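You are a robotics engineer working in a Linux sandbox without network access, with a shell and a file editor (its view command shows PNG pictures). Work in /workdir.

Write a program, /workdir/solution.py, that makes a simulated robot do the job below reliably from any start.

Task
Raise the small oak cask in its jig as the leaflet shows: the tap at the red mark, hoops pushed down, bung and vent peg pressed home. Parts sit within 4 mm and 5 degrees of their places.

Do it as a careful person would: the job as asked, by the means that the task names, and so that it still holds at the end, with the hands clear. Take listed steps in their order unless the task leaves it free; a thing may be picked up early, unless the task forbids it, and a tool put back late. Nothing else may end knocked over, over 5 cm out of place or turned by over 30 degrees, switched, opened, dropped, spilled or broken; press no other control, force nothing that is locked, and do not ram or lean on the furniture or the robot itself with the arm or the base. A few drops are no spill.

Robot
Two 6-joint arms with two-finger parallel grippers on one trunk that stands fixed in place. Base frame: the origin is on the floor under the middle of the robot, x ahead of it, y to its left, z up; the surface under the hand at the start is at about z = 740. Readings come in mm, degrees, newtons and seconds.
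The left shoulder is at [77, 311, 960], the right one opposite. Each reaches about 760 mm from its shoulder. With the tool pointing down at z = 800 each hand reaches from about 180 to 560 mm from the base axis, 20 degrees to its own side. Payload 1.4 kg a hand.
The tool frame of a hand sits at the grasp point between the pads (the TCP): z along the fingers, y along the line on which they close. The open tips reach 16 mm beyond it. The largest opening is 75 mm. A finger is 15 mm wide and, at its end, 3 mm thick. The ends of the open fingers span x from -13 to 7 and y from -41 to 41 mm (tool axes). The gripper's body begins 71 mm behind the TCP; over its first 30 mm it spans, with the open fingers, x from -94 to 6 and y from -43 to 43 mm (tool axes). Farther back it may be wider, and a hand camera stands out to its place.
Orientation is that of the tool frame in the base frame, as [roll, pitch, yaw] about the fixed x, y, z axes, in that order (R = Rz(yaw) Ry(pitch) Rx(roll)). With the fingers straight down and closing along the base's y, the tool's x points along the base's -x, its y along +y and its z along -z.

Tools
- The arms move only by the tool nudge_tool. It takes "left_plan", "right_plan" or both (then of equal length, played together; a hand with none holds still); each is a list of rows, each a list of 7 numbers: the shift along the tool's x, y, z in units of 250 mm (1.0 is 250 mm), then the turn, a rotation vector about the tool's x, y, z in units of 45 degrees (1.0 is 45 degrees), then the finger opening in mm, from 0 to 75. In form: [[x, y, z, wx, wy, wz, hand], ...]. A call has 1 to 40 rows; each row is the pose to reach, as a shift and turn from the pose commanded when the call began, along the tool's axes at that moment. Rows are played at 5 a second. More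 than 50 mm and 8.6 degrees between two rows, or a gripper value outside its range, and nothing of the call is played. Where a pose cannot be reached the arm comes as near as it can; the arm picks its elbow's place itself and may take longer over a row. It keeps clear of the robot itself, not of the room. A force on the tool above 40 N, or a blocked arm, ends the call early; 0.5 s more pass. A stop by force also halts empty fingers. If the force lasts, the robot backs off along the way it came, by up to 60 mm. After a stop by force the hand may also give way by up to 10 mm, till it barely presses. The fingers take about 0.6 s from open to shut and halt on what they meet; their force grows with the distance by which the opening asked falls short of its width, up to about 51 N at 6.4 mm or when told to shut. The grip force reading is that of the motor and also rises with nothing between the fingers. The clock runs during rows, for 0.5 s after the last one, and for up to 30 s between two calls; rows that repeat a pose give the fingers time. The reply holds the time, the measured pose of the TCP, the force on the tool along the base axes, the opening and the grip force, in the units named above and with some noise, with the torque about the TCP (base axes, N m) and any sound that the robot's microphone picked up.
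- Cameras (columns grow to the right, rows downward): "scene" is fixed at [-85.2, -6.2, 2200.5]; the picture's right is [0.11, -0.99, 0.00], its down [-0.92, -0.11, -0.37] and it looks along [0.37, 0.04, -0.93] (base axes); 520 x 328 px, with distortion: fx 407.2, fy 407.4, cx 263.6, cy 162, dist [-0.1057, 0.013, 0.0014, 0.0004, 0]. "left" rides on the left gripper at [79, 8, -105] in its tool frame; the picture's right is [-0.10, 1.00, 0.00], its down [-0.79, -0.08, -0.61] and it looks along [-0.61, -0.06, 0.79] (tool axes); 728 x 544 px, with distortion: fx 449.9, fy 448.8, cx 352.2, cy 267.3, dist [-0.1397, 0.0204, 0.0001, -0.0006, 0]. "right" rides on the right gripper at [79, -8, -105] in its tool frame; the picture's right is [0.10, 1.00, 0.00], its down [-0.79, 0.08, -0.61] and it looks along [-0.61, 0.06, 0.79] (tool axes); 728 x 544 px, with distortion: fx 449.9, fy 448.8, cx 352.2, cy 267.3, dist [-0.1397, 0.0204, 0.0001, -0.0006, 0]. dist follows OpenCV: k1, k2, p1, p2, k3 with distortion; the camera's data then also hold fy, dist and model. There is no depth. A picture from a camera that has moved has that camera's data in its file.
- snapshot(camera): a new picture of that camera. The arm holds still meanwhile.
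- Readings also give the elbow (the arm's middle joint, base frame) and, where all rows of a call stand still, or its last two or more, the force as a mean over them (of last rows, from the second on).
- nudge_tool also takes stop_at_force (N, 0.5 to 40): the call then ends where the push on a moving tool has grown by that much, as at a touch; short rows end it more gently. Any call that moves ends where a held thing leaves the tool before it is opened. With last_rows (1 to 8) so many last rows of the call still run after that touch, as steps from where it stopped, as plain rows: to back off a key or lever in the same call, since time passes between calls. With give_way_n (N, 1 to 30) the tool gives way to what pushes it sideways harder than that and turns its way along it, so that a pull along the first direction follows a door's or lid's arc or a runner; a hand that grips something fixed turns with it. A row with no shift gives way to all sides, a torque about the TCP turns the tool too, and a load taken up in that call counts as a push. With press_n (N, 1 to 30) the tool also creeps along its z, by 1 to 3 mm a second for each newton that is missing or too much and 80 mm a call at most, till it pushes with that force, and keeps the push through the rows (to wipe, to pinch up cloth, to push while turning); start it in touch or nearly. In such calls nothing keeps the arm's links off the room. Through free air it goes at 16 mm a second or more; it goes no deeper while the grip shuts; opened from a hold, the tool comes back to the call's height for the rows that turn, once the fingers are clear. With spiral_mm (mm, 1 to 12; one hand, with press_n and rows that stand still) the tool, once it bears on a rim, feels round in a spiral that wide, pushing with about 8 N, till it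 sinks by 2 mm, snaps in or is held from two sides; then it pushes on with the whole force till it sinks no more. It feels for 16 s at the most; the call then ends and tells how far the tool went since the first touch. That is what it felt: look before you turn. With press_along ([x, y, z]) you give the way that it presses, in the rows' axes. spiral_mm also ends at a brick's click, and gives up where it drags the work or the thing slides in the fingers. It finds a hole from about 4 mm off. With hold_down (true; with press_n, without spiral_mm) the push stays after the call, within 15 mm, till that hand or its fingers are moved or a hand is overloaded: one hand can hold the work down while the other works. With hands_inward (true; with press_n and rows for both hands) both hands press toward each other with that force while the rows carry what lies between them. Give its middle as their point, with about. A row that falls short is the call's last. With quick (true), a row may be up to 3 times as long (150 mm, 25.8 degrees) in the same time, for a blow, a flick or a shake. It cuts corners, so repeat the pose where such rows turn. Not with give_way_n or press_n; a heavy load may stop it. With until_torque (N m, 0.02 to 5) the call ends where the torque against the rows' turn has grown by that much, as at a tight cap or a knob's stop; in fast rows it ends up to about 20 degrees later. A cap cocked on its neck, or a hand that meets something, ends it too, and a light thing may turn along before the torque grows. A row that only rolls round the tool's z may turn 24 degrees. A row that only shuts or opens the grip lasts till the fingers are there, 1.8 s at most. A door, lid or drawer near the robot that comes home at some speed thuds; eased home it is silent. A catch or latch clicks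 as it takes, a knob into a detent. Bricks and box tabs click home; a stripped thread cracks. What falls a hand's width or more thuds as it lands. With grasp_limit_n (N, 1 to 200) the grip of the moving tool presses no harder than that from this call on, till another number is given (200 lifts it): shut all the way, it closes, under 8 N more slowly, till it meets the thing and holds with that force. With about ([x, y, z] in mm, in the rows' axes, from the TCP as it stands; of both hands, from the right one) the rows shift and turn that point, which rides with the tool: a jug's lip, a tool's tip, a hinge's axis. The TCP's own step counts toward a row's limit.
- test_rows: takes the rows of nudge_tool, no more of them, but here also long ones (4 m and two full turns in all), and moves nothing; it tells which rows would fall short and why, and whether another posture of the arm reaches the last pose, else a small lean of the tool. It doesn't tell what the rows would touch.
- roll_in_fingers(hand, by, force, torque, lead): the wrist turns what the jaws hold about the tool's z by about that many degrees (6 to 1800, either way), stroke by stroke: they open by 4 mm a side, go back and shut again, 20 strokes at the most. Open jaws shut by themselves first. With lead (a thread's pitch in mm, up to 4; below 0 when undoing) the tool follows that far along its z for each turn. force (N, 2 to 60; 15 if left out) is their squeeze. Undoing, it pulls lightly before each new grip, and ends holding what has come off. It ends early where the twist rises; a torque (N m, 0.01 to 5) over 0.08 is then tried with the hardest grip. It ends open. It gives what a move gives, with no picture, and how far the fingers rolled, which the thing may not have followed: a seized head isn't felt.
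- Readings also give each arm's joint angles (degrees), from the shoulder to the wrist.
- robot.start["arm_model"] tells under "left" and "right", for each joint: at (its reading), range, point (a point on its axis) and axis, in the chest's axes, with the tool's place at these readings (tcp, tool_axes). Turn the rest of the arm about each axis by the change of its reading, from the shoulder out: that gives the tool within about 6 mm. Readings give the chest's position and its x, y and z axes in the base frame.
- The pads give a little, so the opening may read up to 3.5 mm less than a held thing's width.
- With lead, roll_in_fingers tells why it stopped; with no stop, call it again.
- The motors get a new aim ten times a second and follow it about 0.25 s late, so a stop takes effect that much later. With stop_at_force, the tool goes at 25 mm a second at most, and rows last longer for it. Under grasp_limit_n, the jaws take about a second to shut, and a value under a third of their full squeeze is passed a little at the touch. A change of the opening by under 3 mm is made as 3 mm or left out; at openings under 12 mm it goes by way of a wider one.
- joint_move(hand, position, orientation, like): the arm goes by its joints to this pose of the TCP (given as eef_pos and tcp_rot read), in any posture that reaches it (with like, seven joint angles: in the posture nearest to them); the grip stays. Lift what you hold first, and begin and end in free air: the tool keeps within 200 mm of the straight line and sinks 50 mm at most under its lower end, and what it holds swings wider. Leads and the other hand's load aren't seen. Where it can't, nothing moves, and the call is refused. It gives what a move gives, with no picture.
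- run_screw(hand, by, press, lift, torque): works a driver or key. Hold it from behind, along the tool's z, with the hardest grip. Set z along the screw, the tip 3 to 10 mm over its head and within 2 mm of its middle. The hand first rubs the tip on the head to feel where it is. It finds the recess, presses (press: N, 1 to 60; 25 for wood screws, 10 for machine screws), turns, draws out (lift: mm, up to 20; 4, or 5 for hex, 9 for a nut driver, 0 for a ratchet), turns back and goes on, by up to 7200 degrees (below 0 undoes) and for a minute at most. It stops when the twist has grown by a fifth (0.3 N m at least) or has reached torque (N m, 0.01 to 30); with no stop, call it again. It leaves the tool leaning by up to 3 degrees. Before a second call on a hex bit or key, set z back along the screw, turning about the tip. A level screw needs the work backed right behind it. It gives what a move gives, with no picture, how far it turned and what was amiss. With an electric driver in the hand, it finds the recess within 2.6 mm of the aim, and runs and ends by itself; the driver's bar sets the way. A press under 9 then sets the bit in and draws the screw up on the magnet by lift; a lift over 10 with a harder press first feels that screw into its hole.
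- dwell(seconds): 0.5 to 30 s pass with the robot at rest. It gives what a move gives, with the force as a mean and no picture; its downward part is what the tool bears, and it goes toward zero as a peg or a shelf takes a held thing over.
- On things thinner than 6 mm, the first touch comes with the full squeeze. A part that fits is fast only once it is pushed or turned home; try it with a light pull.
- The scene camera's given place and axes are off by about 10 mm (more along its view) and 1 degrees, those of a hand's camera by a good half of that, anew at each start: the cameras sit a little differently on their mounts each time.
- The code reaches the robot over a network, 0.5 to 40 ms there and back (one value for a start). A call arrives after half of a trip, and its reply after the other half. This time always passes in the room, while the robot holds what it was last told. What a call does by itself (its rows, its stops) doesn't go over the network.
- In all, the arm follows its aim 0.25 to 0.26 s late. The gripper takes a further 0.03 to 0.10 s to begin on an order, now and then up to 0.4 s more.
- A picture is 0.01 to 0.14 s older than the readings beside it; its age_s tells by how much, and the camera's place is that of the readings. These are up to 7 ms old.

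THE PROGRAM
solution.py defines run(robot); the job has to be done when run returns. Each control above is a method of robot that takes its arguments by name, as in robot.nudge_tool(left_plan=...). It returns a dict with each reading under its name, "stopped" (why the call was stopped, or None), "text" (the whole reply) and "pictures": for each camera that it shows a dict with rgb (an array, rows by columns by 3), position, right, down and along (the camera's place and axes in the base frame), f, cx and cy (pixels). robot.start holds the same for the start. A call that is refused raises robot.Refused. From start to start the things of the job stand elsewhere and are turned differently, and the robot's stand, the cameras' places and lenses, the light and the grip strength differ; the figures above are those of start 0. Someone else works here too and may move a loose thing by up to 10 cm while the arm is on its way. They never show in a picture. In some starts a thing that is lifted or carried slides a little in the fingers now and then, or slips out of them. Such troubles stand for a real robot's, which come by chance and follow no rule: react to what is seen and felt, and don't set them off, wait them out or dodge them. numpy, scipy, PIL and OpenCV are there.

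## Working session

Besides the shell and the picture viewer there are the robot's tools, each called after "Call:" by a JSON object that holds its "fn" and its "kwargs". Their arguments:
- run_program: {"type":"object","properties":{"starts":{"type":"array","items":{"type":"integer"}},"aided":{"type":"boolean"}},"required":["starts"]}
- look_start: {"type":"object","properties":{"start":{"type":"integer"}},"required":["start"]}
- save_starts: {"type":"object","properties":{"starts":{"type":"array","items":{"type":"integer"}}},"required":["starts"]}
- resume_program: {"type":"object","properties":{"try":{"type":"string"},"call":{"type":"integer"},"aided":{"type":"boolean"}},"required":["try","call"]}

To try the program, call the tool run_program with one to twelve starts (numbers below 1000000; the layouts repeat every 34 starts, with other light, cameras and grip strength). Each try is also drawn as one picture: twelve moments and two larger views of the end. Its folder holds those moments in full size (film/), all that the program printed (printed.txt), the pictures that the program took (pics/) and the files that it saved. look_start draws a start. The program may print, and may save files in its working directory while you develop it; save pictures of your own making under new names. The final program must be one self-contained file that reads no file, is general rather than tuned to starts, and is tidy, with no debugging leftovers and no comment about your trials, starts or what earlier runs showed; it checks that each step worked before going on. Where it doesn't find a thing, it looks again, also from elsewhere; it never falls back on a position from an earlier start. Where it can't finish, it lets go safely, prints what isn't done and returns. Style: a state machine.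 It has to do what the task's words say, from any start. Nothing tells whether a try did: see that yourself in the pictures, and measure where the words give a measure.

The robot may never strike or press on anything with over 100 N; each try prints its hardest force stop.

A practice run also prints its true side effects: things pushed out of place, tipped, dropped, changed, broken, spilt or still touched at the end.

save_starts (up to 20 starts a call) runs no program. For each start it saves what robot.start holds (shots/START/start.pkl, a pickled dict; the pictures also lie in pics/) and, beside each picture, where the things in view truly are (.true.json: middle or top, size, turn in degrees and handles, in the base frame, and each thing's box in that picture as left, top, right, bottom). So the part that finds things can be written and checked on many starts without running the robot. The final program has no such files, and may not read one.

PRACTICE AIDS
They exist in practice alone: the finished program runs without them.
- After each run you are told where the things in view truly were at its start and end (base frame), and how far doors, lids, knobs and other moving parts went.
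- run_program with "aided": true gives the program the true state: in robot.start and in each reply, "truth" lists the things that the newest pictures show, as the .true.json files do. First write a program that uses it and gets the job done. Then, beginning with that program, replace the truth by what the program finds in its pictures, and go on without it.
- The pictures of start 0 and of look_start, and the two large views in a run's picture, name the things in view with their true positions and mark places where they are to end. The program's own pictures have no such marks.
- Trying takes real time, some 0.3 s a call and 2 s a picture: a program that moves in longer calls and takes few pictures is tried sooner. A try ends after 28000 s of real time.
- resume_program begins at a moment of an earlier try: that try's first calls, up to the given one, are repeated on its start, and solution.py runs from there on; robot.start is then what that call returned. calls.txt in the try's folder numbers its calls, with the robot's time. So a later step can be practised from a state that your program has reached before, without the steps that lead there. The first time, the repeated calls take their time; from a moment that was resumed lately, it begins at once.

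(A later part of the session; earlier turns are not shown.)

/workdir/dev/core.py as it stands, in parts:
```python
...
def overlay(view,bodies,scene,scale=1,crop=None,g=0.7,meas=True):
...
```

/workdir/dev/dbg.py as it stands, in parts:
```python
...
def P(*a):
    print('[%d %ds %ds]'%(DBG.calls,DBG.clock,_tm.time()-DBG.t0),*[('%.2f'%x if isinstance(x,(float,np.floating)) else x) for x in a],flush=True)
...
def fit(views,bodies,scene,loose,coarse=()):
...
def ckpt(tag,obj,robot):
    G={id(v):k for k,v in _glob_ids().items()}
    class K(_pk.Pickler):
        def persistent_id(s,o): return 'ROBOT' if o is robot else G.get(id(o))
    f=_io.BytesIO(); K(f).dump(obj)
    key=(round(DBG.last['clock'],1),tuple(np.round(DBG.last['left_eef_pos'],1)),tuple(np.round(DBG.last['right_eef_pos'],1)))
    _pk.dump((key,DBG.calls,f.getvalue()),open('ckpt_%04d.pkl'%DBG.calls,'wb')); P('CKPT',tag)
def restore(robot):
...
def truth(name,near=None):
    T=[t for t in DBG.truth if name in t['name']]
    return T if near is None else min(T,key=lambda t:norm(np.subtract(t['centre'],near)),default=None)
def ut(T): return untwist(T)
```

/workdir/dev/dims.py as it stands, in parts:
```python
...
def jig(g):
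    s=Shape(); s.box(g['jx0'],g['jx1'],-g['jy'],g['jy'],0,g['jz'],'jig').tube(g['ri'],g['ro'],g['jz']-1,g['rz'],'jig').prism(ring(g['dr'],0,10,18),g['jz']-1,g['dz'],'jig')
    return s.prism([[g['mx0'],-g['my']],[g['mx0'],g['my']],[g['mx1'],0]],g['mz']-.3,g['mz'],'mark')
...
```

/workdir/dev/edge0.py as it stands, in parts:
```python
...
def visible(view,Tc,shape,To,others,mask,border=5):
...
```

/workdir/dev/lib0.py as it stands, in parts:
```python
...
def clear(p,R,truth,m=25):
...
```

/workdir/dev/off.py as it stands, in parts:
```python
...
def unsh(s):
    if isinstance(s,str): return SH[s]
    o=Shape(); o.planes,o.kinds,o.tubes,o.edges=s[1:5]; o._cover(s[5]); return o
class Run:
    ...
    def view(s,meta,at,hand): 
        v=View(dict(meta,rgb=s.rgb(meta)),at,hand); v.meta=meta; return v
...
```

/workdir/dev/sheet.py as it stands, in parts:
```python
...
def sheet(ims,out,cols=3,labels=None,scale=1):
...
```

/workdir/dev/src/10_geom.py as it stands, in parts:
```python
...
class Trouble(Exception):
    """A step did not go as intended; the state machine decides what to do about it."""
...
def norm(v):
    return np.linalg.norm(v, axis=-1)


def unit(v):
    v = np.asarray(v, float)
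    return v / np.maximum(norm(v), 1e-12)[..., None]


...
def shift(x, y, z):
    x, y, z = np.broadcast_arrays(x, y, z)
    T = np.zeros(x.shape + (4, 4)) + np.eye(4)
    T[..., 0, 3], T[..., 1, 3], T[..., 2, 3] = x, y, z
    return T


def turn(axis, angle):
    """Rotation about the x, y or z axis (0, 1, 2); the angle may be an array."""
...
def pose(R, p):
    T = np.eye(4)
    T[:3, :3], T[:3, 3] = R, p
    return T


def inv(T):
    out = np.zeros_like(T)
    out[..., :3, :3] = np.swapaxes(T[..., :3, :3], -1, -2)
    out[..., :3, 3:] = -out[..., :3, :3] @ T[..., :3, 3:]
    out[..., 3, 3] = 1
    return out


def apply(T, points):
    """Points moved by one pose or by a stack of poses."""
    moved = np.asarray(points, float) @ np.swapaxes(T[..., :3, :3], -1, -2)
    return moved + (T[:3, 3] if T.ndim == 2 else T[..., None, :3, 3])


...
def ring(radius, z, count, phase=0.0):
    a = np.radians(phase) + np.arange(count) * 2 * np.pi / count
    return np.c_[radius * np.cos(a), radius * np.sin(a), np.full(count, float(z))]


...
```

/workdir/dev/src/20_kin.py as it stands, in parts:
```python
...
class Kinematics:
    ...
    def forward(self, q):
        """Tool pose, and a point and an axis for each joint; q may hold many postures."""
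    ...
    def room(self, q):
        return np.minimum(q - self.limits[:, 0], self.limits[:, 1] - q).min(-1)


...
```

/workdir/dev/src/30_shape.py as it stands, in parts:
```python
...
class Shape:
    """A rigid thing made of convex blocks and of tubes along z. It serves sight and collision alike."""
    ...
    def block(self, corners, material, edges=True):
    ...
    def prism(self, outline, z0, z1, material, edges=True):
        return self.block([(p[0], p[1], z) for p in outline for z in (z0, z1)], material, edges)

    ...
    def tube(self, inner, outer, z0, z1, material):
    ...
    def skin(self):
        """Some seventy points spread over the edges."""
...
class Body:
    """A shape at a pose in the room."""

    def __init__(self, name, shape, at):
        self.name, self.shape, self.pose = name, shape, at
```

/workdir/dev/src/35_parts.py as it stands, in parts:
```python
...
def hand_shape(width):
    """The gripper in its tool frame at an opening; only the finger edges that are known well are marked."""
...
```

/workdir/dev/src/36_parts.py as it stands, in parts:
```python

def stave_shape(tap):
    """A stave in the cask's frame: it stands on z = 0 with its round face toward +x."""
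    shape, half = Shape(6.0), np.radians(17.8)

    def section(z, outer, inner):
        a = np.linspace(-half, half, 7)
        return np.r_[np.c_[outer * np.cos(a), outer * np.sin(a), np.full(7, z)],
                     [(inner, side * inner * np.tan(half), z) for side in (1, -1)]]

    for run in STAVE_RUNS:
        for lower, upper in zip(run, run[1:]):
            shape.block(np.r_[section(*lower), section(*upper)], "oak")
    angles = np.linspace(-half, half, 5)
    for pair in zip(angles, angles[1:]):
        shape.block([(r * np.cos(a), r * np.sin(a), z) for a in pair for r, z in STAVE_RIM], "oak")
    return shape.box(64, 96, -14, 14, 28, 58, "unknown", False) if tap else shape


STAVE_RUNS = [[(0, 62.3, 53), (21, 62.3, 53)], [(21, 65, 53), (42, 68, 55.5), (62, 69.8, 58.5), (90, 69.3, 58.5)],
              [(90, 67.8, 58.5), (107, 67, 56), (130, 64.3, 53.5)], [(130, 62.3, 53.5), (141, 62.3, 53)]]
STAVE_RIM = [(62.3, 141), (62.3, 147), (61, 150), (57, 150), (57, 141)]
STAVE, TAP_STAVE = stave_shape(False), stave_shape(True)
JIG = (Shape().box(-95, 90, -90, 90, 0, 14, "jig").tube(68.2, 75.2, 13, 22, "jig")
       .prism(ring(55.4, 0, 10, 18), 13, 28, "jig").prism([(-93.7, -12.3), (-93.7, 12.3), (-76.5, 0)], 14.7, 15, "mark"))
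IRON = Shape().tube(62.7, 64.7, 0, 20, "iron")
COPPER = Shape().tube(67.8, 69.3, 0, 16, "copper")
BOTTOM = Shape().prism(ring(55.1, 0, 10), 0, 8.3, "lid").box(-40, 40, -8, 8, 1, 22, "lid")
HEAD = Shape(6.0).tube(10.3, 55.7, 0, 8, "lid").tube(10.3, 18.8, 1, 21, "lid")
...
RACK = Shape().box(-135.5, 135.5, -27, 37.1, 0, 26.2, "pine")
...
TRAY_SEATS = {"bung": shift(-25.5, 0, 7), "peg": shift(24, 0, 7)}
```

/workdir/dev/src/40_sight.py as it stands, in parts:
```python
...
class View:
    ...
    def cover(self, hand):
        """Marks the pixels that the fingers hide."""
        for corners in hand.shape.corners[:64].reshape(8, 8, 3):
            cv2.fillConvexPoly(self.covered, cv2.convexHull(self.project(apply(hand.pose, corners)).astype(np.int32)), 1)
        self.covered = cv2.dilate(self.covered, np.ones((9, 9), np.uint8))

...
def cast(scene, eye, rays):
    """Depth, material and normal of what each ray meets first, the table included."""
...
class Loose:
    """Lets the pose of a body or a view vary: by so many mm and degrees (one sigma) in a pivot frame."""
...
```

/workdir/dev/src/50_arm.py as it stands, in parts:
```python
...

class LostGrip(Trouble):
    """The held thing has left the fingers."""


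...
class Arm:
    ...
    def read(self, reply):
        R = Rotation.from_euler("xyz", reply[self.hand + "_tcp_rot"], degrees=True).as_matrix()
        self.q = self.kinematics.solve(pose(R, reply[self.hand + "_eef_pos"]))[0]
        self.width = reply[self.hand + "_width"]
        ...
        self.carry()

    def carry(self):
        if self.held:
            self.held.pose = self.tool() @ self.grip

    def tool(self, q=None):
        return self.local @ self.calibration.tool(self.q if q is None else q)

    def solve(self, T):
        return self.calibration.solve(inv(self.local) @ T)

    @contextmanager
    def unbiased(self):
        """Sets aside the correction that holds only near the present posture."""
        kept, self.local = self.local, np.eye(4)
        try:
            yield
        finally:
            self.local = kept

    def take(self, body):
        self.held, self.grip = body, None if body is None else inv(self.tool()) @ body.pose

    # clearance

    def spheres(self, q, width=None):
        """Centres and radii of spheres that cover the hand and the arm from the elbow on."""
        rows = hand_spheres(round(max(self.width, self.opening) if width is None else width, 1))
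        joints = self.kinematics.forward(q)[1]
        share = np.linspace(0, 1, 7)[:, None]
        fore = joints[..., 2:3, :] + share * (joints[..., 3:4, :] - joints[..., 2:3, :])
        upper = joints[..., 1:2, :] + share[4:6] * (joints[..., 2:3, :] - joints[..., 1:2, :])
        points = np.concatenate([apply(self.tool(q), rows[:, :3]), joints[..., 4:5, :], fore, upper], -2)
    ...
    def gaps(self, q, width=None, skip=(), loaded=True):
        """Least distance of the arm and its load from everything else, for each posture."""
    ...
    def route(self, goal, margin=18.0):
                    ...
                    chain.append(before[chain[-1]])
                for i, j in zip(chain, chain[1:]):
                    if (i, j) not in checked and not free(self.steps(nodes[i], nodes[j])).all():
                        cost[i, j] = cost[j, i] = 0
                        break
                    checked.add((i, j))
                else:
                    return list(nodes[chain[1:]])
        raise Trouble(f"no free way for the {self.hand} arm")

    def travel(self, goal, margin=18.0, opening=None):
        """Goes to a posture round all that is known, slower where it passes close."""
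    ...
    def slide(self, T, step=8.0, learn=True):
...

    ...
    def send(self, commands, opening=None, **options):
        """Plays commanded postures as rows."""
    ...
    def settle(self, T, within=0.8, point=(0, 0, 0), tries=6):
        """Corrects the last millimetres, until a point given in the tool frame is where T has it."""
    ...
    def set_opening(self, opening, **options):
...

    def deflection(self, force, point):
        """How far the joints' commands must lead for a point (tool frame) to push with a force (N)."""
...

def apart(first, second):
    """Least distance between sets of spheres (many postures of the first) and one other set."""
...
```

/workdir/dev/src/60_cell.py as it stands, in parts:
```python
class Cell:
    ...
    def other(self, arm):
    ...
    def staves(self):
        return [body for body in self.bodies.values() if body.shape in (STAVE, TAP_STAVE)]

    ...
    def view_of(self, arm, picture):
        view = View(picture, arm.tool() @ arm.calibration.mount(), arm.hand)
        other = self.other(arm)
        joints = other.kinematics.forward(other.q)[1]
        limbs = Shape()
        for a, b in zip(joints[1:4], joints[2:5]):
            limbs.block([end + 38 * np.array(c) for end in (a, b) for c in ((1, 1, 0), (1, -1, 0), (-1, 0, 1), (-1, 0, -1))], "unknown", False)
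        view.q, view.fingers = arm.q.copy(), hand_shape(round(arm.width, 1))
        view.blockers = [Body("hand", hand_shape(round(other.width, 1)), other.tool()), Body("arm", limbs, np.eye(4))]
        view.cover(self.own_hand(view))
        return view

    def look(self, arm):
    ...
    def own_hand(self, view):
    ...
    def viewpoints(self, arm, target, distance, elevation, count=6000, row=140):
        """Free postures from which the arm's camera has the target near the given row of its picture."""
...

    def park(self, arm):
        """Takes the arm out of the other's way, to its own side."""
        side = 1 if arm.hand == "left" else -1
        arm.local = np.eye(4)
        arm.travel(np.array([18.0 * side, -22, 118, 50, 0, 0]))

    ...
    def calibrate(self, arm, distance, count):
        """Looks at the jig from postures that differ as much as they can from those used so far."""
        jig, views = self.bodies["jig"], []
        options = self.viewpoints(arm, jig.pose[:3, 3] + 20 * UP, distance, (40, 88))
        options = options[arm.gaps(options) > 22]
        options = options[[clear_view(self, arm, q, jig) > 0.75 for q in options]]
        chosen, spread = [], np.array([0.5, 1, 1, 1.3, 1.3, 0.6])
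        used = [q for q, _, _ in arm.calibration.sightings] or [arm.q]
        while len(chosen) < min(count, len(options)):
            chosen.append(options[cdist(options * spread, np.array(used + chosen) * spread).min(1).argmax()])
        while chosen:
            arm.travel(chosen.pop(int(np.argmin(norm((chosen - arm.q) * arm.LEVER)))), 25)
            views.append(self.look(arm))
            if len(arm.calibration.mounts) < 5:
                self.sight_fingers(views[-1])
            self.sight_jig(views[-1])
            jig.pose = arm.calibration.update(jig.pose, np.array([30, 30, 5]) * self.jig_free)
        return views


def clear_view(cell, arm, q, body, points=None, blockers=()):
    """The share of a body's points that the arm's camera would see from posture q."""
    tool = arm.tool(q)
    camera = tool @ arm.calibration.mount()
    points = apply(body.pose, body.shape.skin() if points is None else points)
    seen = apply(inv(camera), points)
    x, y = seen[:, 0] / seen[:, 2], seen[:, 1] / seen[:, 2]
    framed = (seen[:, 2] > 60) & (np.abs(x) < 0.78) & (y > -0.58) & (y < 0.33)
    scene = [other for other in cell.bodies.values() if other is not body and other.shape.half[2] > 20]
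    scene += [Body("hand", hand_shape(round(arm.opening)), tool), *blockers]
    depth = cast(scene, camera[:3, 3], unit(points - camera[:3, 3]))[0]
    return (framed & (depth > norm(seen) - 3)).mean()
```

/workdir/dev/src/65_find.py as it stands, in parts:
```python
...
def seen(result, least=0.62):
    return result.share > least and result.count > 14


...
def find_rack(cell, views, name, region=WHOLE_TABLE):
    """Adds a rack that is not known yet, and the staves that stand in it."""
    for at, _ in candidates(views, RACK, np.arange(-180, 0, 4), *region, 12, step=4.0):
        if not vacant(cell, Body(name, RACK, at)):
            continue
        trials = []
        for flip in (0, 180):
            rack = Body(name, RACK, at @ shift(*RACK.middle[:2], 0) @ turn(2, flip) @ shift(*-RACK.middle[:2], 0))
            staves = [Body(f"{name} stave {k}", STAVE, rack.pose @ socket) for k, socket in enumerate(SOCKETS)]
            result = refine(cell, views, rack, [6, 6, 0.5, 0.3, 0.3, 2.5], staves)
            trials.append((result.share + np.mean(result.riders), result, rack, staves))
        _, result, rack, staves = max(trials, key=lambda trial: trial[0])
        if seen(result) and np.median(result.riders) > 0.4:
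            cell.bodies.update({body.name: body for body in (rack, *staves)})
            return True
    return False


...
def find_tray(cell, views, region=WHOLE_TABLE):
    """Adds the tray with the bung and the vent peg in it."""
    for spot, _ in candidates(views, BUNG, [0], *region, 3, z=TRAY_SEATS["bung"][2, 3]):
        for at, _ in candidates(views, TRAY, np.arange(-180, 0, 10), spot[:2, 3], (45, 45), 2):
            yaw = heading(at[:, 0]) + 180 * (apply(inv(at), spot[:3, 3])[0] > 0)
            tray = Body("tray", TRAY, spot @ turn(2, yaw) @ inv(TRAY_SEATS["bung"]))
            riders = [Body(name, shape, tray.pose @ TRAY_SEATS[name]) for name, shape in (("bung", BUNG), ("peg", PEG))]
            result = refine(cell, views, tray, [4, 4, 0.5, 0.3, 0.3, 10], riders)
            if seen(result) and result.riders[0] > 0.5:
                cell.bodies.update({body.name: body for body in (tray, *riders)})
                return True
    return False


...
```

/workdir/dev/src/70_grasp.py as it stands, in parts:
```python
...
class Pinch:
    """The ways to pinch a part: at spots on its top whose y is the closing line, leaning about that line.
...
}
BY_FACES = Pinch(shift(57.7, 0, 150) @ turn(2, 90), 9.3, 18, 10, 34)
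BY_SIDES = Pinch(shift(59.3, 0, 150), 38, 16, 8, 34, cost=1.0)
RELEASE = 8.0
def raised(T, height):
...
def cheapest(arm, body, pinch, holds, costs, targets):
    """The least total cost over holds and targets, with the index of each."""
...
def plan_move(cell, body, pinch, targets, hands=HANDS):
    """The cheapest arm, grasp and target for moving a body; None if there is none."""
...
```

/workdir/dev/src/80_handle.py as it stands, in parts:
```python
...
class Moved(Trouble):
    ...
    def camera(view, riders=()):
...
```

View /workdir/pics/a.png

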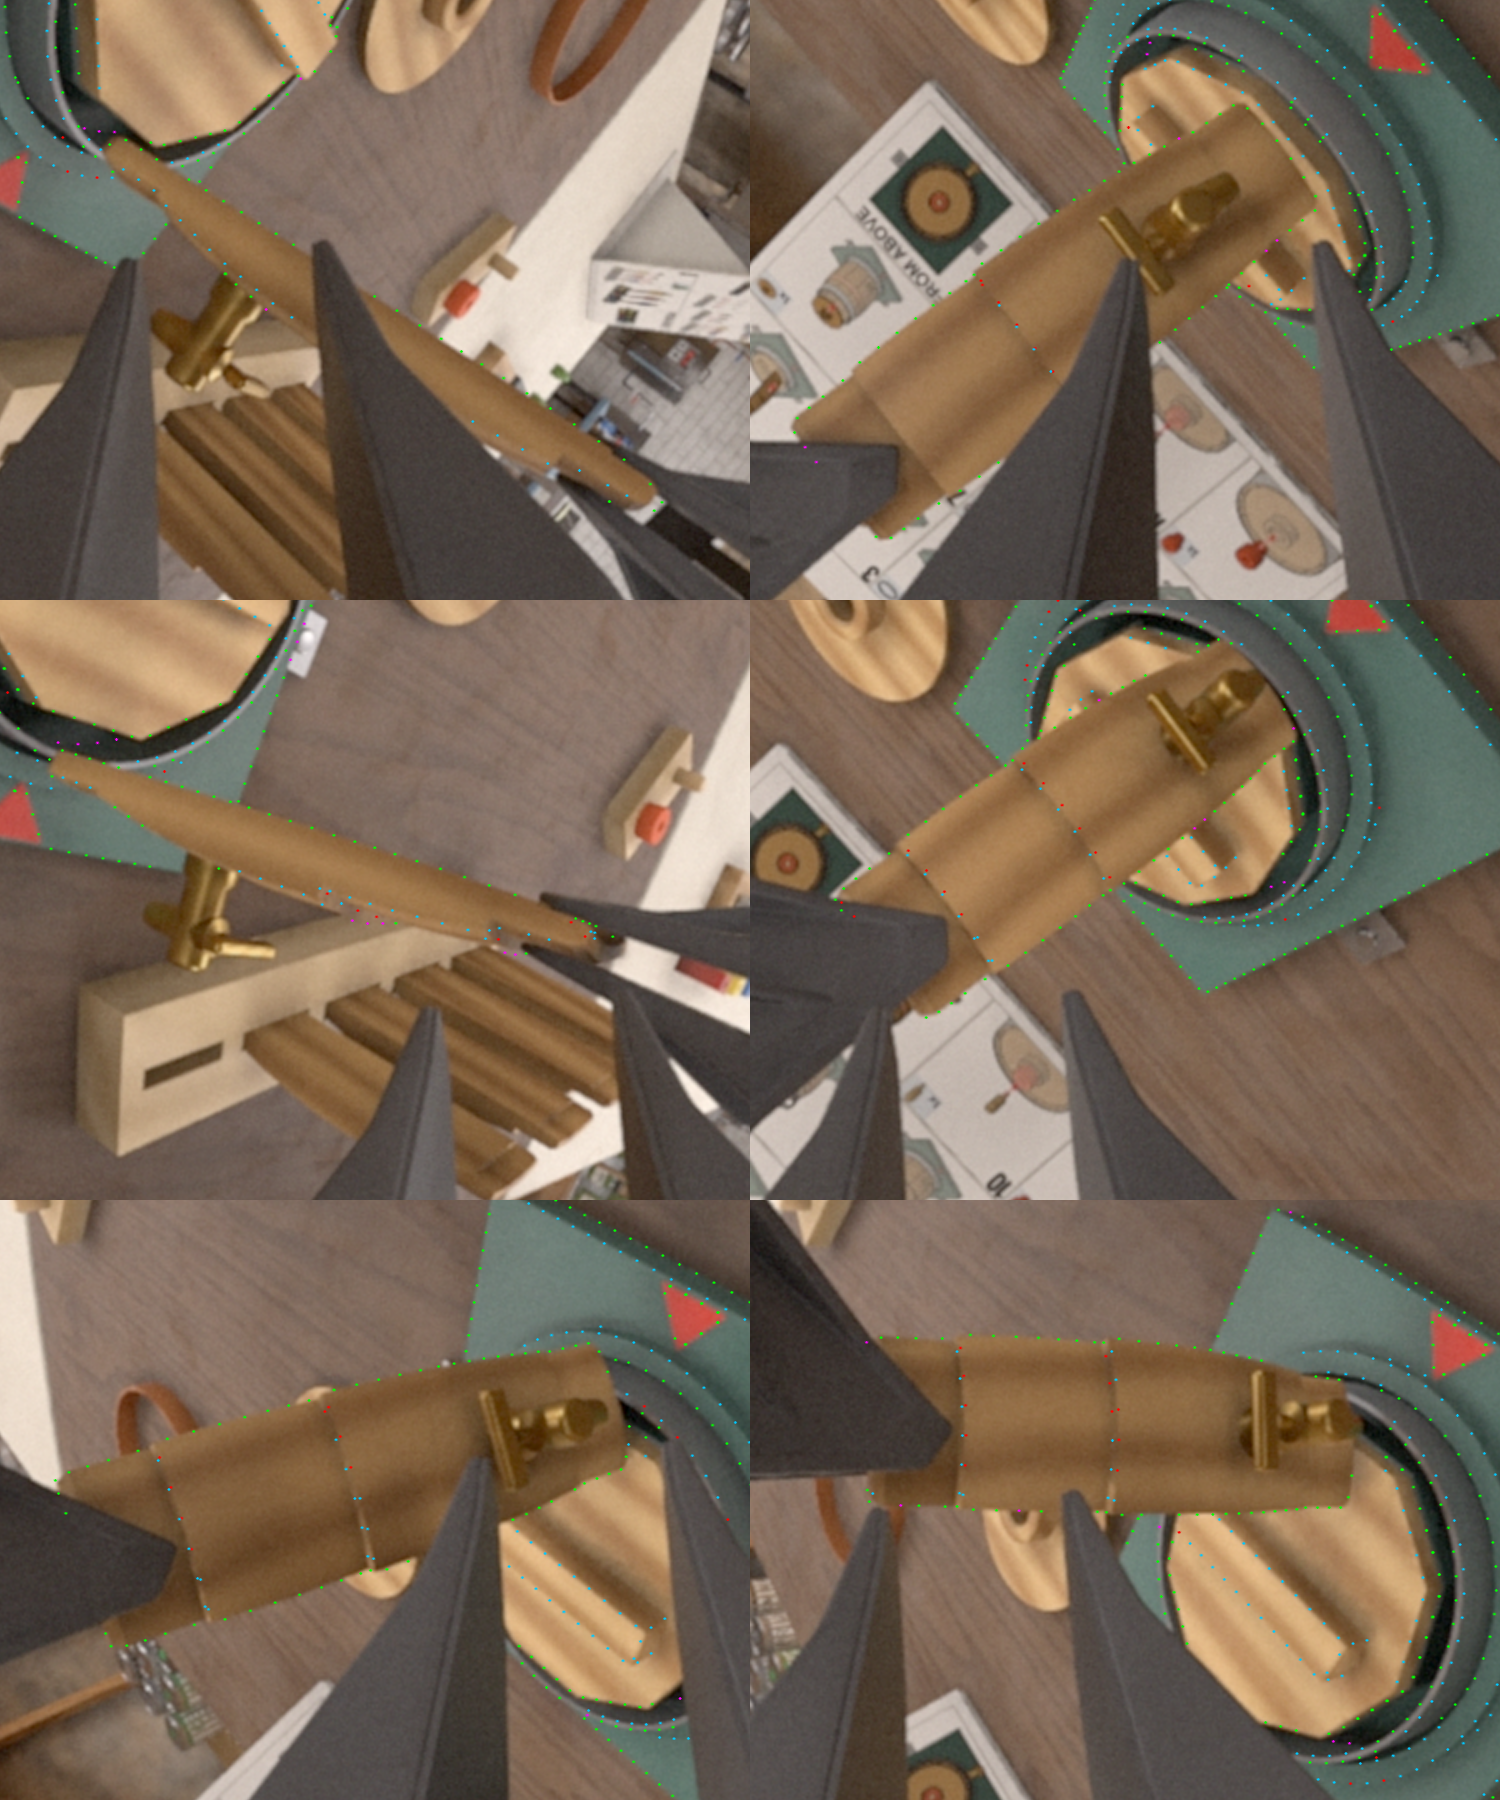

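```bash
cd /workdir/dev; python - <<'E'
s=open('src/36_parts.py').read()
a=s.index('def stave_shape'); b=s.index('STAVE, TAP_STAVE')
s=s[:a]+'''def stave_shape(tap):
    """A stave in the cask's frame: it stands on z = 0 with its round face toward +x."""
    shape, half = Shape(6.0), np.radians(17.85)

    def section(z, outer):
        a = np.linspace(-half, half, 7)
        return np.r_[np.c_[outer * np.cos(a), outer * np.sin(a), np.full(7, z)],
                     [(52.8, side * 52.8 * np.tan(half), z) for side in (1, -1)]]

    for run in STAVE_RUNS:
        for lower, upper in zip(run, run[1:]):
            shape.block(np.r_[section(*lower), section(*upper)], "oak")
    angles = np.linspace(-half, half, 5)
    for pair in zip(angles, angles[1:]):
        shape.block([(r * np.cos(a), r * np.sin(a), z) for a in pair for r, z in STAVE_RIM], "oak")
    for box in TAP if tap else ():
        shape.box(*box, "brass", False)
    return shape


STAVE_RUNS = [[(0, 62.4), (20.5, 62.4)], [(20.5, 64), (42, 68.1), (62, 70.1), (91.8, 70.1)],
              [(91.8, 67.6), (107, 67.2), (130, 65)], [(130, 62.5), (142, 62.3)]]
STAVE_RIM = [(62.3, 142), (62, 146), (60.6, 150), (57, 150), (56.5, 142)]
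TAP = [(66, 97, -7.5, 7.5, 34, 50), (83, 93, -4.5, 4.5, 27, 36), (84, 92, -15, 15, 50, 59)]
'''+s[b:]
s=s.replace('''box(-95, 90, -90, 90, 0, 14, "jig").tube(68.2, 75.2, 13, 22, "jig")''','''box(-95, 90, -90, 90, 0, 14, "jig").tube(68.3, 75.3, 13, 22, "jig")''')
s=s.replace('tube(62.7, 64.7, 0, 20, "iron")','tube(62.7, 64.85, 0, 20, "iron")').replace("prism(ring(55.1, 0, 10), 0, 8.3","prism(ring(55.3, 0, 10), 0, 8.3")
open('src/36_parts.py','w').write(s)

s=open('src/50_arm.py').read()
s=s.replace('''    # clearance
''','''    def bodies(self):
        """The hand and the limbs as things that can hide others from a camera."""
        joints = self.kinematics.forward(self.q)[1]
        limbs, corners = Shape(), 38 * np.array([(1, 1, 0), (1, -1, 0), (-1, 0, 1), (-1, 0, -1)])
        for a, b in zip(joints[1:4], joints[2:5]):
            limbs.block(np.r_[a + corners, b + corners], "unknown", False)
        return [Body("hand", hand_shape(round(self.width, 1)), self.tool()), Body("arm", limbs, np.eye(4))]

    # clearance
''')
open('src/50_arm.py','w').write(s)

s=open('src/60_cell.py').read()
a=s.index("        other = self.other(arm)\n        joints"); b=s.index("        view.cover(self.own_hand(view))")
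s=s[:a]+'''        view.q, view.fingers = arm.q.copy(), hand_shape(round(arm.width, 1))
        view.blockers = self.other(arm).bodies()
'''+s[b:]
s=s.replace("options = options[[clear_view(self, arm, q, jig) > 0.75 for q in options]]","options = options[self.visible(arm, options, apply(jig.pose, JIG.skin()[:24]), [jig]).mean(1) > 0.75]")
s=s[:s.index("\n\ndef clear_view")]
s=s.replace('''    def park(self, arm):''','''    def visible(self, arm, q, points, skip):
        """For each posture and point, whether the arm's camera would see the point."""
        mount = arm.calibration.mount()
        cameras = arm.tool(q) @ mount
        seen = apply(inv(cameras), points)
        x, y = seen[..., 0] / seen[..., 2], seen[..., 1] / seen[..., 2]
        shown = (seen[..., 2] > 60) & (np.abs(x) < 0.78) & (y > -0.58) & (y < 0.33)
        shown &= np.isinf(hand_shape(round(arm.opening)).cast(mount[:3, 3], unit(seen).reshape(-1, 3) @ mount[:3, :3].T)[0]).reshape(x.shape)
        tall = [body for body in self.bodies.values() if body not in skip and body.shape.half[2] > 20] + self.other(arm).bodies()
        for k, point in enumerate(points):
            shown[:, k] &= cast(tall, point, unit(cameras[:, :3, 3] - point))[0] > norm(seen[:, k])
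        return shown

    def park(self, arm):''')
s=s.replace("arm.travel(np.array([18.0 * side, -22, 118, 50, 0, 0]))","arm.travel(np.array([18.0 * side, -22, 118, 50, 0, 0]), opening=None if arm.held else 75)")
open('src/60_cell.py','w').write(s)
E
cat > t1.py <<'E'
from off import *
import dims
r=Run('010_start0'); ims=[]
for k in (9,10,11):
    f=r.fits[k]; meta,at,hand,sc=f['views'][0]; v=r.view(meta,at,hand)
    bs=[Body(n,unsh(x),p0) for n,x,p0,p1 in f['B']]; D={b.name:b for b in bs}; S=[bs[i] for i in sc]
    s=D['rack 2 stave 0']
    if k==9: P0=s.pose.copy()
    if k==10: s.pose=P0.copy()
    grp=[b for b in bs if b.name.startswith('rack 2') and (k<11 or b is not s)]
    if k<11:
        l=Loose(v,[4,4,4,.6,.6,.6],inv(v.pose)@shift(*apply(s.pose,[58,0,140])),[S[-2]])
        t=time.time(); res=fit([v],grp,lambda v:S,[l],[l]); print([(b.name[-7:],round(x.share,2),round(x.faint,2),x.count) for b,x in res.items()],l.state*l.sigma,np.sqrt(np.diag(l.covariance)),time.time()-t)
        ls=[Loose(b,[.5,1,.3,.5,1,1],shift(58,0,10)) for b in grp if b.shape is not RACK]
        res=fit([v],grp,lambda v:S,[l]+ls); print([(b.name[-7:],round(x.share,2),round(x.faint,2),x.count) for b,x in res.items()],l.state*l.sigma,np.sqrt(np.diag(l.covariance)),[x.state*x.sigma for x in ls])
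        print('top in tool',apply(inv(S[-2].pose)@s.pose,[58,0,150]))
    else:
        l=Loose(s,[.5,2,2,1,.7,1.],shift(58,0,140)); res=fit([v],[s],lambda v:S,[l],[l]); print(res[s],l.state*l.sigma,np.sqrt(np.diag(l.covariance)))
    ims.append(overlay(v,grp+[s],S,2.5)[:800,700:1250])
sheet(ims,'/workdir/pics/a.png',3,None)
E
python t1.py
```

```text
[('rack 2', np.float64(0.0), np.float64(0.0), 0), ('stave 0', np.float64(0.85), np.float64(0.58), 15), ('stave 1', np.float64(0.8), np.float64(0.59), 11), ('stave 2', np.float64(0.0), np.float64(0.0), 0), ('stave 3', np.float64(0.0), np.float64(0.0), 0), ('stave 4', np.float64(0.0), np.float64(0.0), 0)] [10.29 -2.97 -3.32 -0.53  0.39 -0.32] [0.34 0.96 0.45 0.32 0.2  0.12] 0.14678645133972168
[('rack 2', np.float64(0.0), np.float64(0.0), 0), ('stave 0', np.float64(0.85), np.float64(0.61), 15), ('stave 1', np.float64(0.82), np.float64(0.52), 11), ('stave 2', np.float64(0.0), np.float64(0.0), 0), ('stave 3', np.float64(0.0), np.float64(0.0), 0), ('stave 4', np.float64(0.0), np.float64(0.0), 0)] [ 6.53  1.17 -5.38  0.64  0.42 -0.35] [1.1  1.48 0.55 0.41 0.45 0.45] [array([ 0.52, -0.29, -0.03,  0.12,  0.7 , -0.87]), array([-0.42,  0.26,  0.06,  0.25,  0.9 ,  0.32]), array([0., 0., 0., 0., 0., 0.]), array([0., 0., 0., 0., 0., 0.]), array([0., 0., 0., 0., 0., 0.])]
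top in tool [ 9.32  7.92 25.12]
[('rack 2', np.float64(0.0), np.float64(0.0), 0), ('stave 0', np.float64(0.82), np.float64(0.51), 18), ('stave 1', np.float64(0.7), np.float64(0.68), 6), ('stave 2', np.float64(0.0), np.float64(0.0), 0), ('stave 3', np.float64(0.0), np.float64(0.0), 0), ('stave 4', np.float64(0.0), np.float64(0.0), 0)] [ 9.15 -0.34 -4.69 -0.36  1.26 -0.37] [0.31 0.93 0.39 0.29 0.31 0.1 ] 0.12910890579223633
[('rack 2', np.float64(0.0), np.float64(0.0), 0), ('stave 0', np.float64(0.78), np.float64(0.55), 13), ('stave 1', np.float64(0.74), np.float64(0.69), 7), ('stave 2', np.float64(0.0), np.float64(0.0), 0), ('stave 3', np.float64(0.0), np.float64(0.0), 0), ('stave 4', np.float64(0.0), np.float64(0.0), 0)] [ 5.61  1.14 -5.3   0.22  0.66  0.08] [1.18 1.44 0.5  0.39 0.47 0.45] [array([ 0.05, -0.17,  0.08,  0.06,  1.34, -0.02]), array([ 0.04,  0.15, -0.05,  0.35,  1.09, -0.04]), array([0., 0., 0., 0., 0., 0.]), array([0., 0., 0., 0., 0., 0.]), array([0., 0., 0., 0., 0., 0.])]
top in tool [ 9.28  0.05 15.13]
namespace(share=np.float64(0.8601876094450375), faint=np.float64(0.4346422873980495), count=17) [ 0.69  1.21 -0.92 -0.08 -0.72 -0.02] [0.15 1.47 0.37 0.63 0.2  0.46]
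```

View /workdir/pics/a.png

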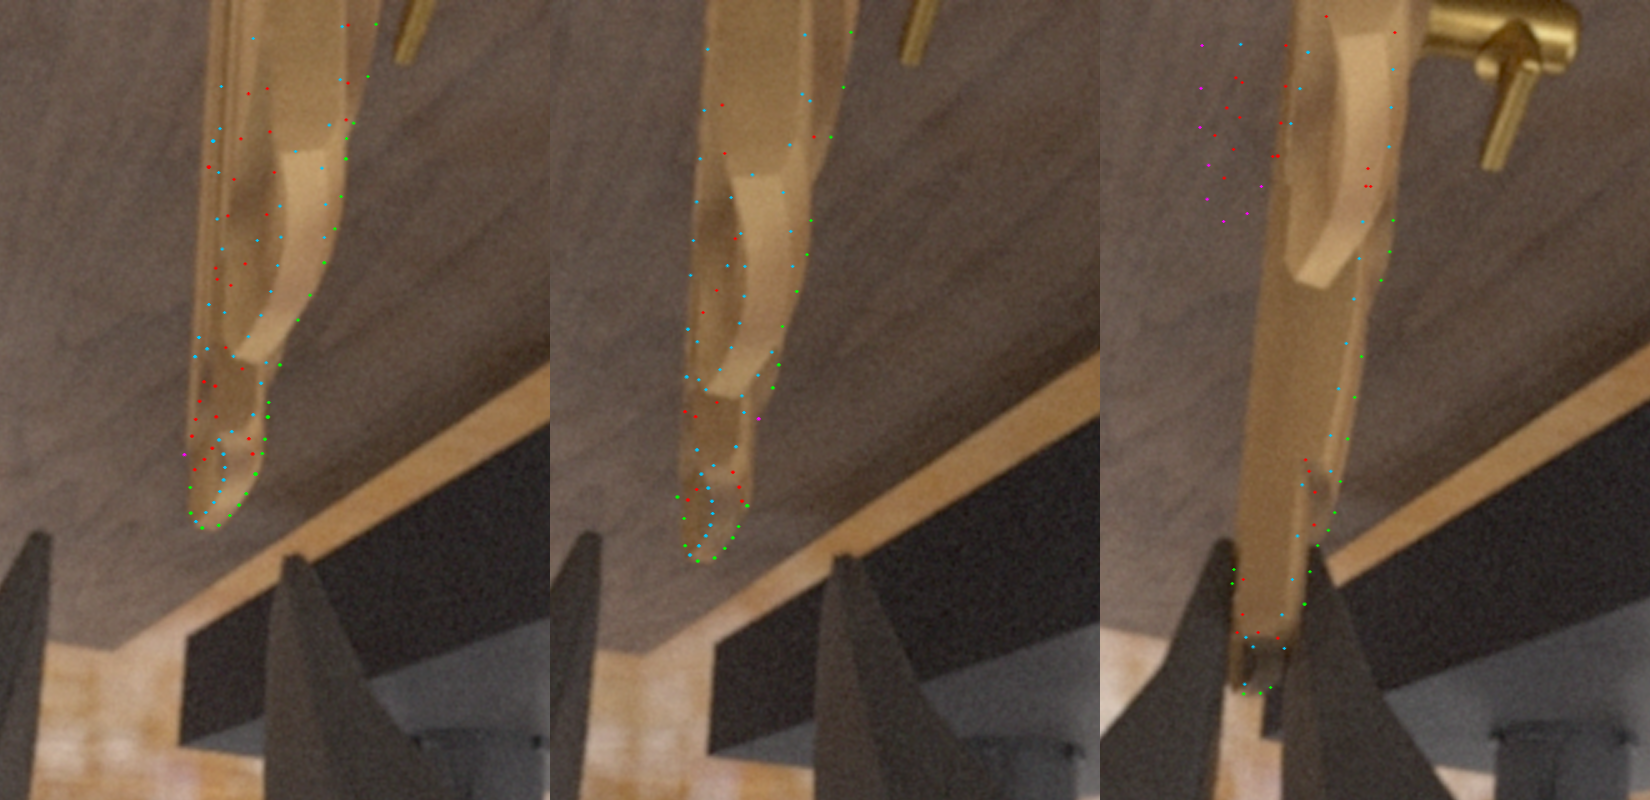

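```bash
cd /workdir/dev; python - <<'E'
s=open('src/30_shape.py').read()
s=s.replace('''    """A shape at a pose in the room."""

    def __init__(self, name, shape, at):
        self.name, self.shape, self.pose = name, shape, at''','''    """A shape at a pose in the room. Its stand is the rack, tray or jig that it sits in, if any."""

    stand = None

    def __init__(self, name, shape, at, stand=None):
        self.name, self.shape, self.pose, self.stand = name, shape, at, stand''')
open('src/30_shape.py','w').write(s)
s=open('src/36_parts.py').read()
s=s.replace("shape, half = Shape(6.0), np.radians(17.85)","shape, half = Shape(4.5), np.radians(17.85)")
open('src/36_parts.py','w').write(s)
s=open('src/65_find.py').read()
s=s.replace("rack.pose @ socket) for","rack.pose @ socket, rack) for").replace("tray.pose @ TRAY_SEATS[name]) for","tray.pose @ TRAY_SEATS[name], tray) for")
open('src/65_find.py','w').write(s)
s=open('src/60_cell.py').read()
s=s.replace('''    @contextmanager
    def without''','''    def group(self, stand):
        """A stand and all that sits in it."""
        return [body for body in self.bodies.values() if stand is not None and stand in (body, body.stand)]

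    @contextmanager
    def without''')
open('src/60_cell.py','w').write(s)
E
cat > src/80_handle.py <<'E'


# ---------------------------------------------------------------- handling

class Moved(Trouble):
    """A thing is not where it was last seen."""


def observe(cell, arms, anchors, things, doubt=3.0):
    """Looks with some arms. Corrects their poses against the anchors, and fits things (body, sigma, pivot)."""
    views = [cell.look(arm) for arm in arms]
    bodies = [body for body, _, _ in things]
    target = apply(things[0][0].pose, things[0][2][:3, 3]) if things else anchors[0].pose[:3, 3]

    def camera(view, riders=()):
        return Loose(view, [doubt] * 3 + [doubt / 6] * 3, inv(view.pose) @ shift(*target), riders)

    for arm, view in zip(arms, views) if anchors else ():
        loose = camera(view, [arm.held] if arm.held else [])
        fit([view], anchors, cell.scene, [loose], [loose])
    loose = [Loose(*thing) for thing in things]
    cameras = [camera(view) for view in views if anchors]
    results = fit(views, list(dict.fromkeys(anchors + bodies)), cell.scene, loose + cameras, loose)
    for arm, view in zip(arms, views):
        arm.local = view.pose @ inv(arm.calibration.tool(view.q) @ arm.calibration.mount())
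    for arm in cell.arms.values():
        if arm.held in bodies:
            arm.take(arm.held)
        arm.carry()
    return SimpleNamespace(views=views, fits=results, doubt=[np.sqrt(np.diag(each.covariance)) for each in loose])


def go(cell, arm, posture, opening=None):
    """Travels to a posture; the other arm is parked first if it is in the way."""
    other = cell.other(arm)
    arm.local = np.eye(4)
    if apart(arm.spheres(posture[None]), other.spheres(other.q))[0] < 45:
        cell.park(other)
    try:
        arm.travel(posture, opening=opening)
    except NoWay:
        cell.park(other)
        arm.travel(posture, opening=opening)


def watch(cell, arm, points, skip, planned, elevation=(15, 60)):
    """Brings an arm's camera to where it sees the points, clear of the postures planned for the other arm."""
    other, middle = cell.other(arm), points.mean(0)
    arm.local = np.eye(4)
    options = np.r_[[arm.q], cell.viewpoints(arm, middle, (180, 300), elevation, 12000, 170)]
    for posture in planned:
        options = options[apart(arm.spheres(options), other.spheres(posture)) > 45]
    options = options[arm.gaps(options) > 18] if len(options) else options
    if not len(options):
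        raise Trouble(f"the {arm.hand} arm finds no place to watch from")
    away = norm((arm.tool(options) @ arm.calibration.mount())[:, :3, 3] - middle)
    merit = 8 * cell.visible(arm, options, points, skip).mean(1) - away / 100 - norm((options - arm.q) * arm.LEVER) / 700
    merit += 0.4 * (options == arm.q).all(1)
    for posture in options[np.argsort(-merit)[:4]]:
        try:
            return None if (posture == arm.q).all() else arm.travel(posture, opening=75)
        except NoWay:
            continue
    raise Trouble(f"the {arm.hand} arm cannot get to a place to watch from")


def pick(cell, move):
    """Takes a part and lifts it clear."""
    arm, body, pinch = move.arm, move.body, move.pinch
    spot, anchors = shift(*apply(move.grasp, [0, 0, 10])), cell.group(body.stand)
    go(cell, arm, arm.calibration.solve(raised(body.pose @ move.grasp, pinch.lift))[0], pinch.opening)
    for height, doubt in ((pinch.depth + 4, 4.0), (0, 1.5)):
        sigma = [1, 1, 0.3, 0.4, 0.4, 1] if anchors else [doubt] * 3 + [doubt / 6, doubt / 6, doubt / 2]
        if not seen(observe(cell, [arm], anchors, [(body, sigma, spot)], doubt).fits[body], 0.5):
            raise Moved(f"the {body.name} is not where it was")
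        goal = raised(body.pose @ move.grasp, height)
        arm.slide(goal, 5)
        arm.settle(goal, 1.2, (0, 0, 12), 3)
    arm.set_opening(0)
    body.pose, body.stand = arm.tool() @ inv(move.hold), None
    arm.take(body)
    arm.slide(raised(arm.tool(), pinch.lift), 5)


def bring(cell, arm, pinch, targets):
    """Carries the held part to above the best of its targets, and returns that one."""
    index = cheapest(arm, arm.held, pinch, inv(arm.grip)[None], np.zeros(1), targets)[2]
    if index is None:
        raise Trouble(f"the {arm.held.name} cannot be set down as it is held")
    go(cell, arm, arm.calibration.solve(raised(targets[index], pinch.lift) @ inv(arm.grip))[0])
    return targets[index]


def steer(arm, target, point=(0, 0, 0), within=0.8):
    """Moves the held part to a pose, with most care for one of its points."""
    goal = target @ inv(arm.grip)
    arm.slide(goal, 5)
    arm.settle(goal, within, apply(arm.grip, point), 4)
E
python - <<'E'
s=open('/workdir/dev/src/50_arm.py').read()
s=s.replace('''class LostGrip(Trouble):''','''class NoWay(Trouble):
    """No free path was found."""


class LostGrip(Trouble):''').replace('raise Trouble(f"no free way','raise NoWay(f"no free way')
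open('/workdir/dev/src/50_arm.py','w').write(s)
s=open('/workdir/dev/src/70_grasp.py').read()
s=s.replace("BY_FACES = Pinch(shift(57.7, 0, 150) @ turn(2, 90), 9.3,","BY_FACES = Pinch(shift(57.6, 0, 150) @ turn(2, 90), 9.6,")
open('/workdir/dev/src/70_grasp.py','w').write(s)
s=open('/workdir/dev/src/65_find.py').read()
s=s.replace("result.count > 14","result.count > 10")
open('/workdir/dev/src/65_find.py','w').write(s)
E
cat > exp4.py <<'E'
FOOT=np.array([57.6,0,0])
def rel(T,s): 
    D=inv(T)@s.pose; return np.r_[apply(D,FOOT)-FOOT,ut(D)[3:]]
def put_stave(cell,m,off=(2.5,0)):
    arm,s=m.arm,m.body; other=cell.other(arm); jig=cell.bodies['jig']; anchors=[jig,cell.bodies['iron 1'],cell.bodies['bottom']]
    pick(cell,m); P('picked',arm.width)
    T=bring(cell,arm,m.pinch,m.target[None])
    planned=arm.solve(np.array([raised(T,h)@inv(arm.grip) for h in (0,45)]))[0]
    pts=np.r_[apply(s.pose,[(58,y,z) for y in (-17,17) for z in (0,5,60,120)]),apply(T,[(66,y,18) for y in (-25,0,25)])]
    watch(cell,other,pts,[s],planned); P('watching',apply(inv(T)@other.tool()@other.calibration.mount(),[0,0,0]))
    for h,sig in ((27,[3,3,3,1,1,1.5]),(25,[1.2,1.2,1.2,.5,.5,.7])):
        o=observe(cell,[other],anchors,[(s,sig,shift(58,0,60))]); P('seen',rel(T,s),o.doubt)
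        steer(arm,T@shift(*off,h),FOOT); P('steered',rel(T,s))
    o=observe(cell,[other],anchors,[(s,sig,shift(58,0,60))]); P('seen',rel(T,s))
    point=apply(arm.grip,FOOT); R=T[:3,:3]
    def lean(h,force,rows=3):
        q=arm.solve(T@shift(0,off[1],h)@inv(arm.grip))[0]; c=q+arm.deflection(R@force,point)
        arm.send([arm.command+(c-arm.command)*k/rows for k in range(1,rows+1)]+[c]); P('lean',h,force,rel(T,s),R.T@arm.force)
    arm.slide(T@shift(*off,17)@inv(arm.grip),3,learn=False); P('touch',rel(T,s),R.T@arm.force)
    lean(17,[-1,0,-1]); lean(15,[-2,0,-1.5]); o=observe(cell,[other],anchors,[(s,sig,shift(58,0,60))]); P('seen',rel(T,s))
    lean(8,[-1,0,-2]); lean(0,[0,0,-3]); lean(0,[0,0,-8]); lean(0,[0,0,0])
    o=observe(cell,[other],anchors,[(s,sig,shift(58,0,60))]); P('seen',rel(T,s))
    if rel(T,s)[2]>8: P('NOT IN'); arm.slide(raised(T,34)@inv(arm.grip),4); return False
    arm.take(None); arm.set_opening(m.pinch.width+RELEASE); arm.slide(raised(arm.tool(),34),5); s.stand=jig
    o=observe(cell,[other],anchors,[(s,[1.5,1.5,1,1,1.5,1.5],shift(58,0,10))]); P('RELEASED',rel(T,s),truth('stave',apply(T,[62,0,75])))
    return True
@guarded
def run(robot):
    cell=restore(robot); jig=cell.bodies['jig']
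    for b in cell.staves(): b.stand=cell.bodies[b.name[:6]]
    for slot in (0,4,6,3,7):
        TG=(jig.pose@shift(0,0,15)@turn(2,180+36*slot))[None]
        S=[s for s in cell.staves() if (s.shape is TAP_STAVE)==(slot==0) and s.stand is not jig]
        M=[m for m in (plan_move(cell,s,BY_FACES,TG) for s in S) if m]
        if not M: P('no plan',slot); continue
        m=min(M,key=lambda m:m.cost); P('SLOT',slot,m.body.name,m.arm.hand,ut(m.grasp),m.cost)
        if not put_stave(cell,m): break
        ckpt('stave',cell,robot)
E
python build.py dbg.py surv.py exp4.py; sed -n 125,130p ../runs/010_start0/calls.txt
```

```text
1640 lines
125 217.4 s nudge_tool
126 218.5 s dwell
127 218.5 s snapshot
128 226.6 s nudge_tool
129 227.6 s dwell
130 227.6 s snapshot
```

Call:
{"fn": "resume_program", "kwargs": {"try": "010_start0", "call": 127, "aided": true}}

```text
start 0: the program ran to its end; ended at 240 s after 14 calls; force stops 0; side effects: stave is still touched; picture: runs/011_start0/film.png
truly, at the start (base frame, mm): tap stave middle [304.0, -11.0, 821.0], turned -73.0 degrees; oak stave middle [332.0, -57.0, 821.0], turned -73.0 degrees; oak stave middle [347.0, -106.0, 821.0], turned -73.0 degrees; oak stave middle [361.0, -156.0, 821.0], turned -73.0 degrees; oak stave middle [376.0, -206.0, 821.0], turned -73.0 degrees; oak stave middle [452.0, 502.0, 821.0], turned -110.0 degrees; oak stave middle [434.0, 454.0, 821.0], turned -110.0 degrees; oak stave middle [417.0, 404.0, 821.0], turned -110.0 degrees; oak stave middle [398.0, 356.0, 821.0], turned -110.0 degrees; oak stave middle [379.0, 307.0, 821.0], turned -110.0 degrees; iron hoop middle [601.0, 271.0, 750.0], turned -75.0 degrees; iron hoop middle [625.0, 475.0, 750.0], turned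 -108.0 degrees; copper hoop middle [702.0, -276.0, 748.0], turned -114.0 degrees; cask bottom middle [641.0, 84.0, 751.0], turned -83.0 degrees; cask head middle [581.0, -72.0, 750.0], turned -94.0 degrees; rubber bung middle [505.0, -397.0, 761.0], turned -121.0 degrees
truly, at the end (base frame, mm): tap stave middle [302.0, -11.0, 853.0], turned -74.0 degrees; oak stave middle [332.0, -57.0, 821.0], turned -73.0 degrees; oak stave middle [347.0, -106.0, 821.0], turned -73.0 degrees; oak stave middle [361.0, -156.0, 821.0], turned -73.0 degrees; oak stave middle [376.0, -206.0, 821.0], turned -73.0 degrees; oak stave middle [452.0, 502.0, 821.0], turned -110.0 degrees; oak stave middle [434.0, 454.0, 821.0], turned -110.0 degrees; oak stave middle [417.0, 404.0, 821.0], turned -110.0 degrees; oak stave middle [398.0, 356.0, 821.0], turned -110.0 degrees; oak stave middle [379.0, 307.0, 821.0], turned -110.0 degrees; iron hoop middle [490.0, 90.0, 765.0], turned -116.0 degrees; iron hoop middle [625.0, 475.0, 750.0], turned -108.0 degrees; copper hoop middle [702.0, -276.0, 748.0], turned -114.0 degrees; cask bottom middle [628.0, 104.0, 759.0], turned -66.0 degrees; cask head middle [581.0, -72.0, 750.0], turned -94.0 degrees; rubber bung middle [505.0, -397.0, 761.0], turned -121.0 degrees
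.00/0 [ 8.9  0.6 -5.1 -0.   1.9 -0.7]
[130 225s 49s]  fit#1 observe ['130_right'] rack 2 0.00/0.00/0 rack 2 stave 0 0.86/0.62/17 rack 2 stave 1 0.83/0.56/11 rack 2 stave 2 0.00/0.00/0 rack 2 stave 3 0.00/0.00/0 rack 2 stave 4 0.00/0.00/0 [ 0.1 -0.1  0.  -0.   0.2 -0. ] [-0.7  1.8 -0.6  0.7  0.3 -0.1]
[135 229s 54s]  fit#2 observe ['135_right'] rack 2 0.00/0.00/0 rack 2 stave 0 0.82/0.45/19 rack 2 stave 1 0.75/0.66/8 rack 2 stave 2 0.00/0.00/0 rack 2 stave 3 0.00/0.00/0 rack 2 stave 4 0.00/0.00/0 [ 0.4 -0.5  1.1 -0.2 -0.1  0.4]
[135 229s 54s]  fit#3 observe ['135_right'] rack 2 0.00/0.00/0 rack 2 stave 0 0.83/0.47/20 rack 2 stave 1 0.75/0.70/8 rack 2 stave 2 0.00/0.00/0 rack 2 stave 3 0.00/0.00/0 rack 2 stave 4 0.00/0.00/0 [ 0.1 -1.3  0.3 -0.  -0.  -0.4] [ 0.3 -1.2  0.9 -0.  -0.1  0.2]
[140 236s 62s] picked 7.80
[141 240s 70s] REPLY nudge_tool None ['left hand out of reach, approached as far as the arm can: row 3 (row 3: the arm is stretched; short by 18.0 mm and 5.0 degrees)', "left joints allow a turn about the tool's z of: [0.0, 0.0]"]
Traceback (most recent call last):
  File "solution.py", line 1442, in go
    arm.travel(posture, opening=opening)
    ~~~~~~~~~~^^^^^^^^^^^^^^^^^^^^^^^^^^
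  File "solution.py", line 937, in travel
    for corner in self.route(goal, margin):
                  ~~~~~~~~~~^^^^^^^^^^^^^^
  File "solution.py", line 930, in route
    raise NoWay(f"no free way for the {self.hand} arm")
<run_path>.NoWay: no free way for the right arm

During handling of the above exception, another exception occurred:

Traceback (most recent call last):
  File "solution.py", line 1547, in run
    try: f(Rec(robot))
         ~^^^^^^^^^^^^
  File "solution.py", line 1639, in run
    if not put_stave(cell,m): break
           ~~~~~~~~~^^^^^^^^
  File "solution.py", line 1609, in put_stave
    T=bring(cell,arm,m.pinch,m.target[None])
  File "solution.py", line 1492, in bring
    go(cell, arm, arm.calibration.solve(raised(targets[index], pinch.lift) @ inv(arm.grip))[0])
    ~~^^^^^^^^^^^^^^^^^^^^^^^^^^^^^^^^^^^^^^^^^^^^^^^^^^^^^^^^^^^^^^^^^^^^^^^^^^^^^^^^^^^^^^^^^
  File "solution.py", line 1445, in go
    arm.travel(posture, opening=opening)
    ~~~~~~~~~~^^^^^^^^^^^^^^^^^^^^^^^^^^
  File "solution.py", line 937, in travel
    for corner in self.route(goal, margin):
                  ~~~~~~~~~~^^^^^^^^^^^^^^
  File "solution.py", line 930, in route
    raise NoWay(f"no free way for the {self.hand} arm")
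<run_path>.NoWay: no free way for the right arm
```

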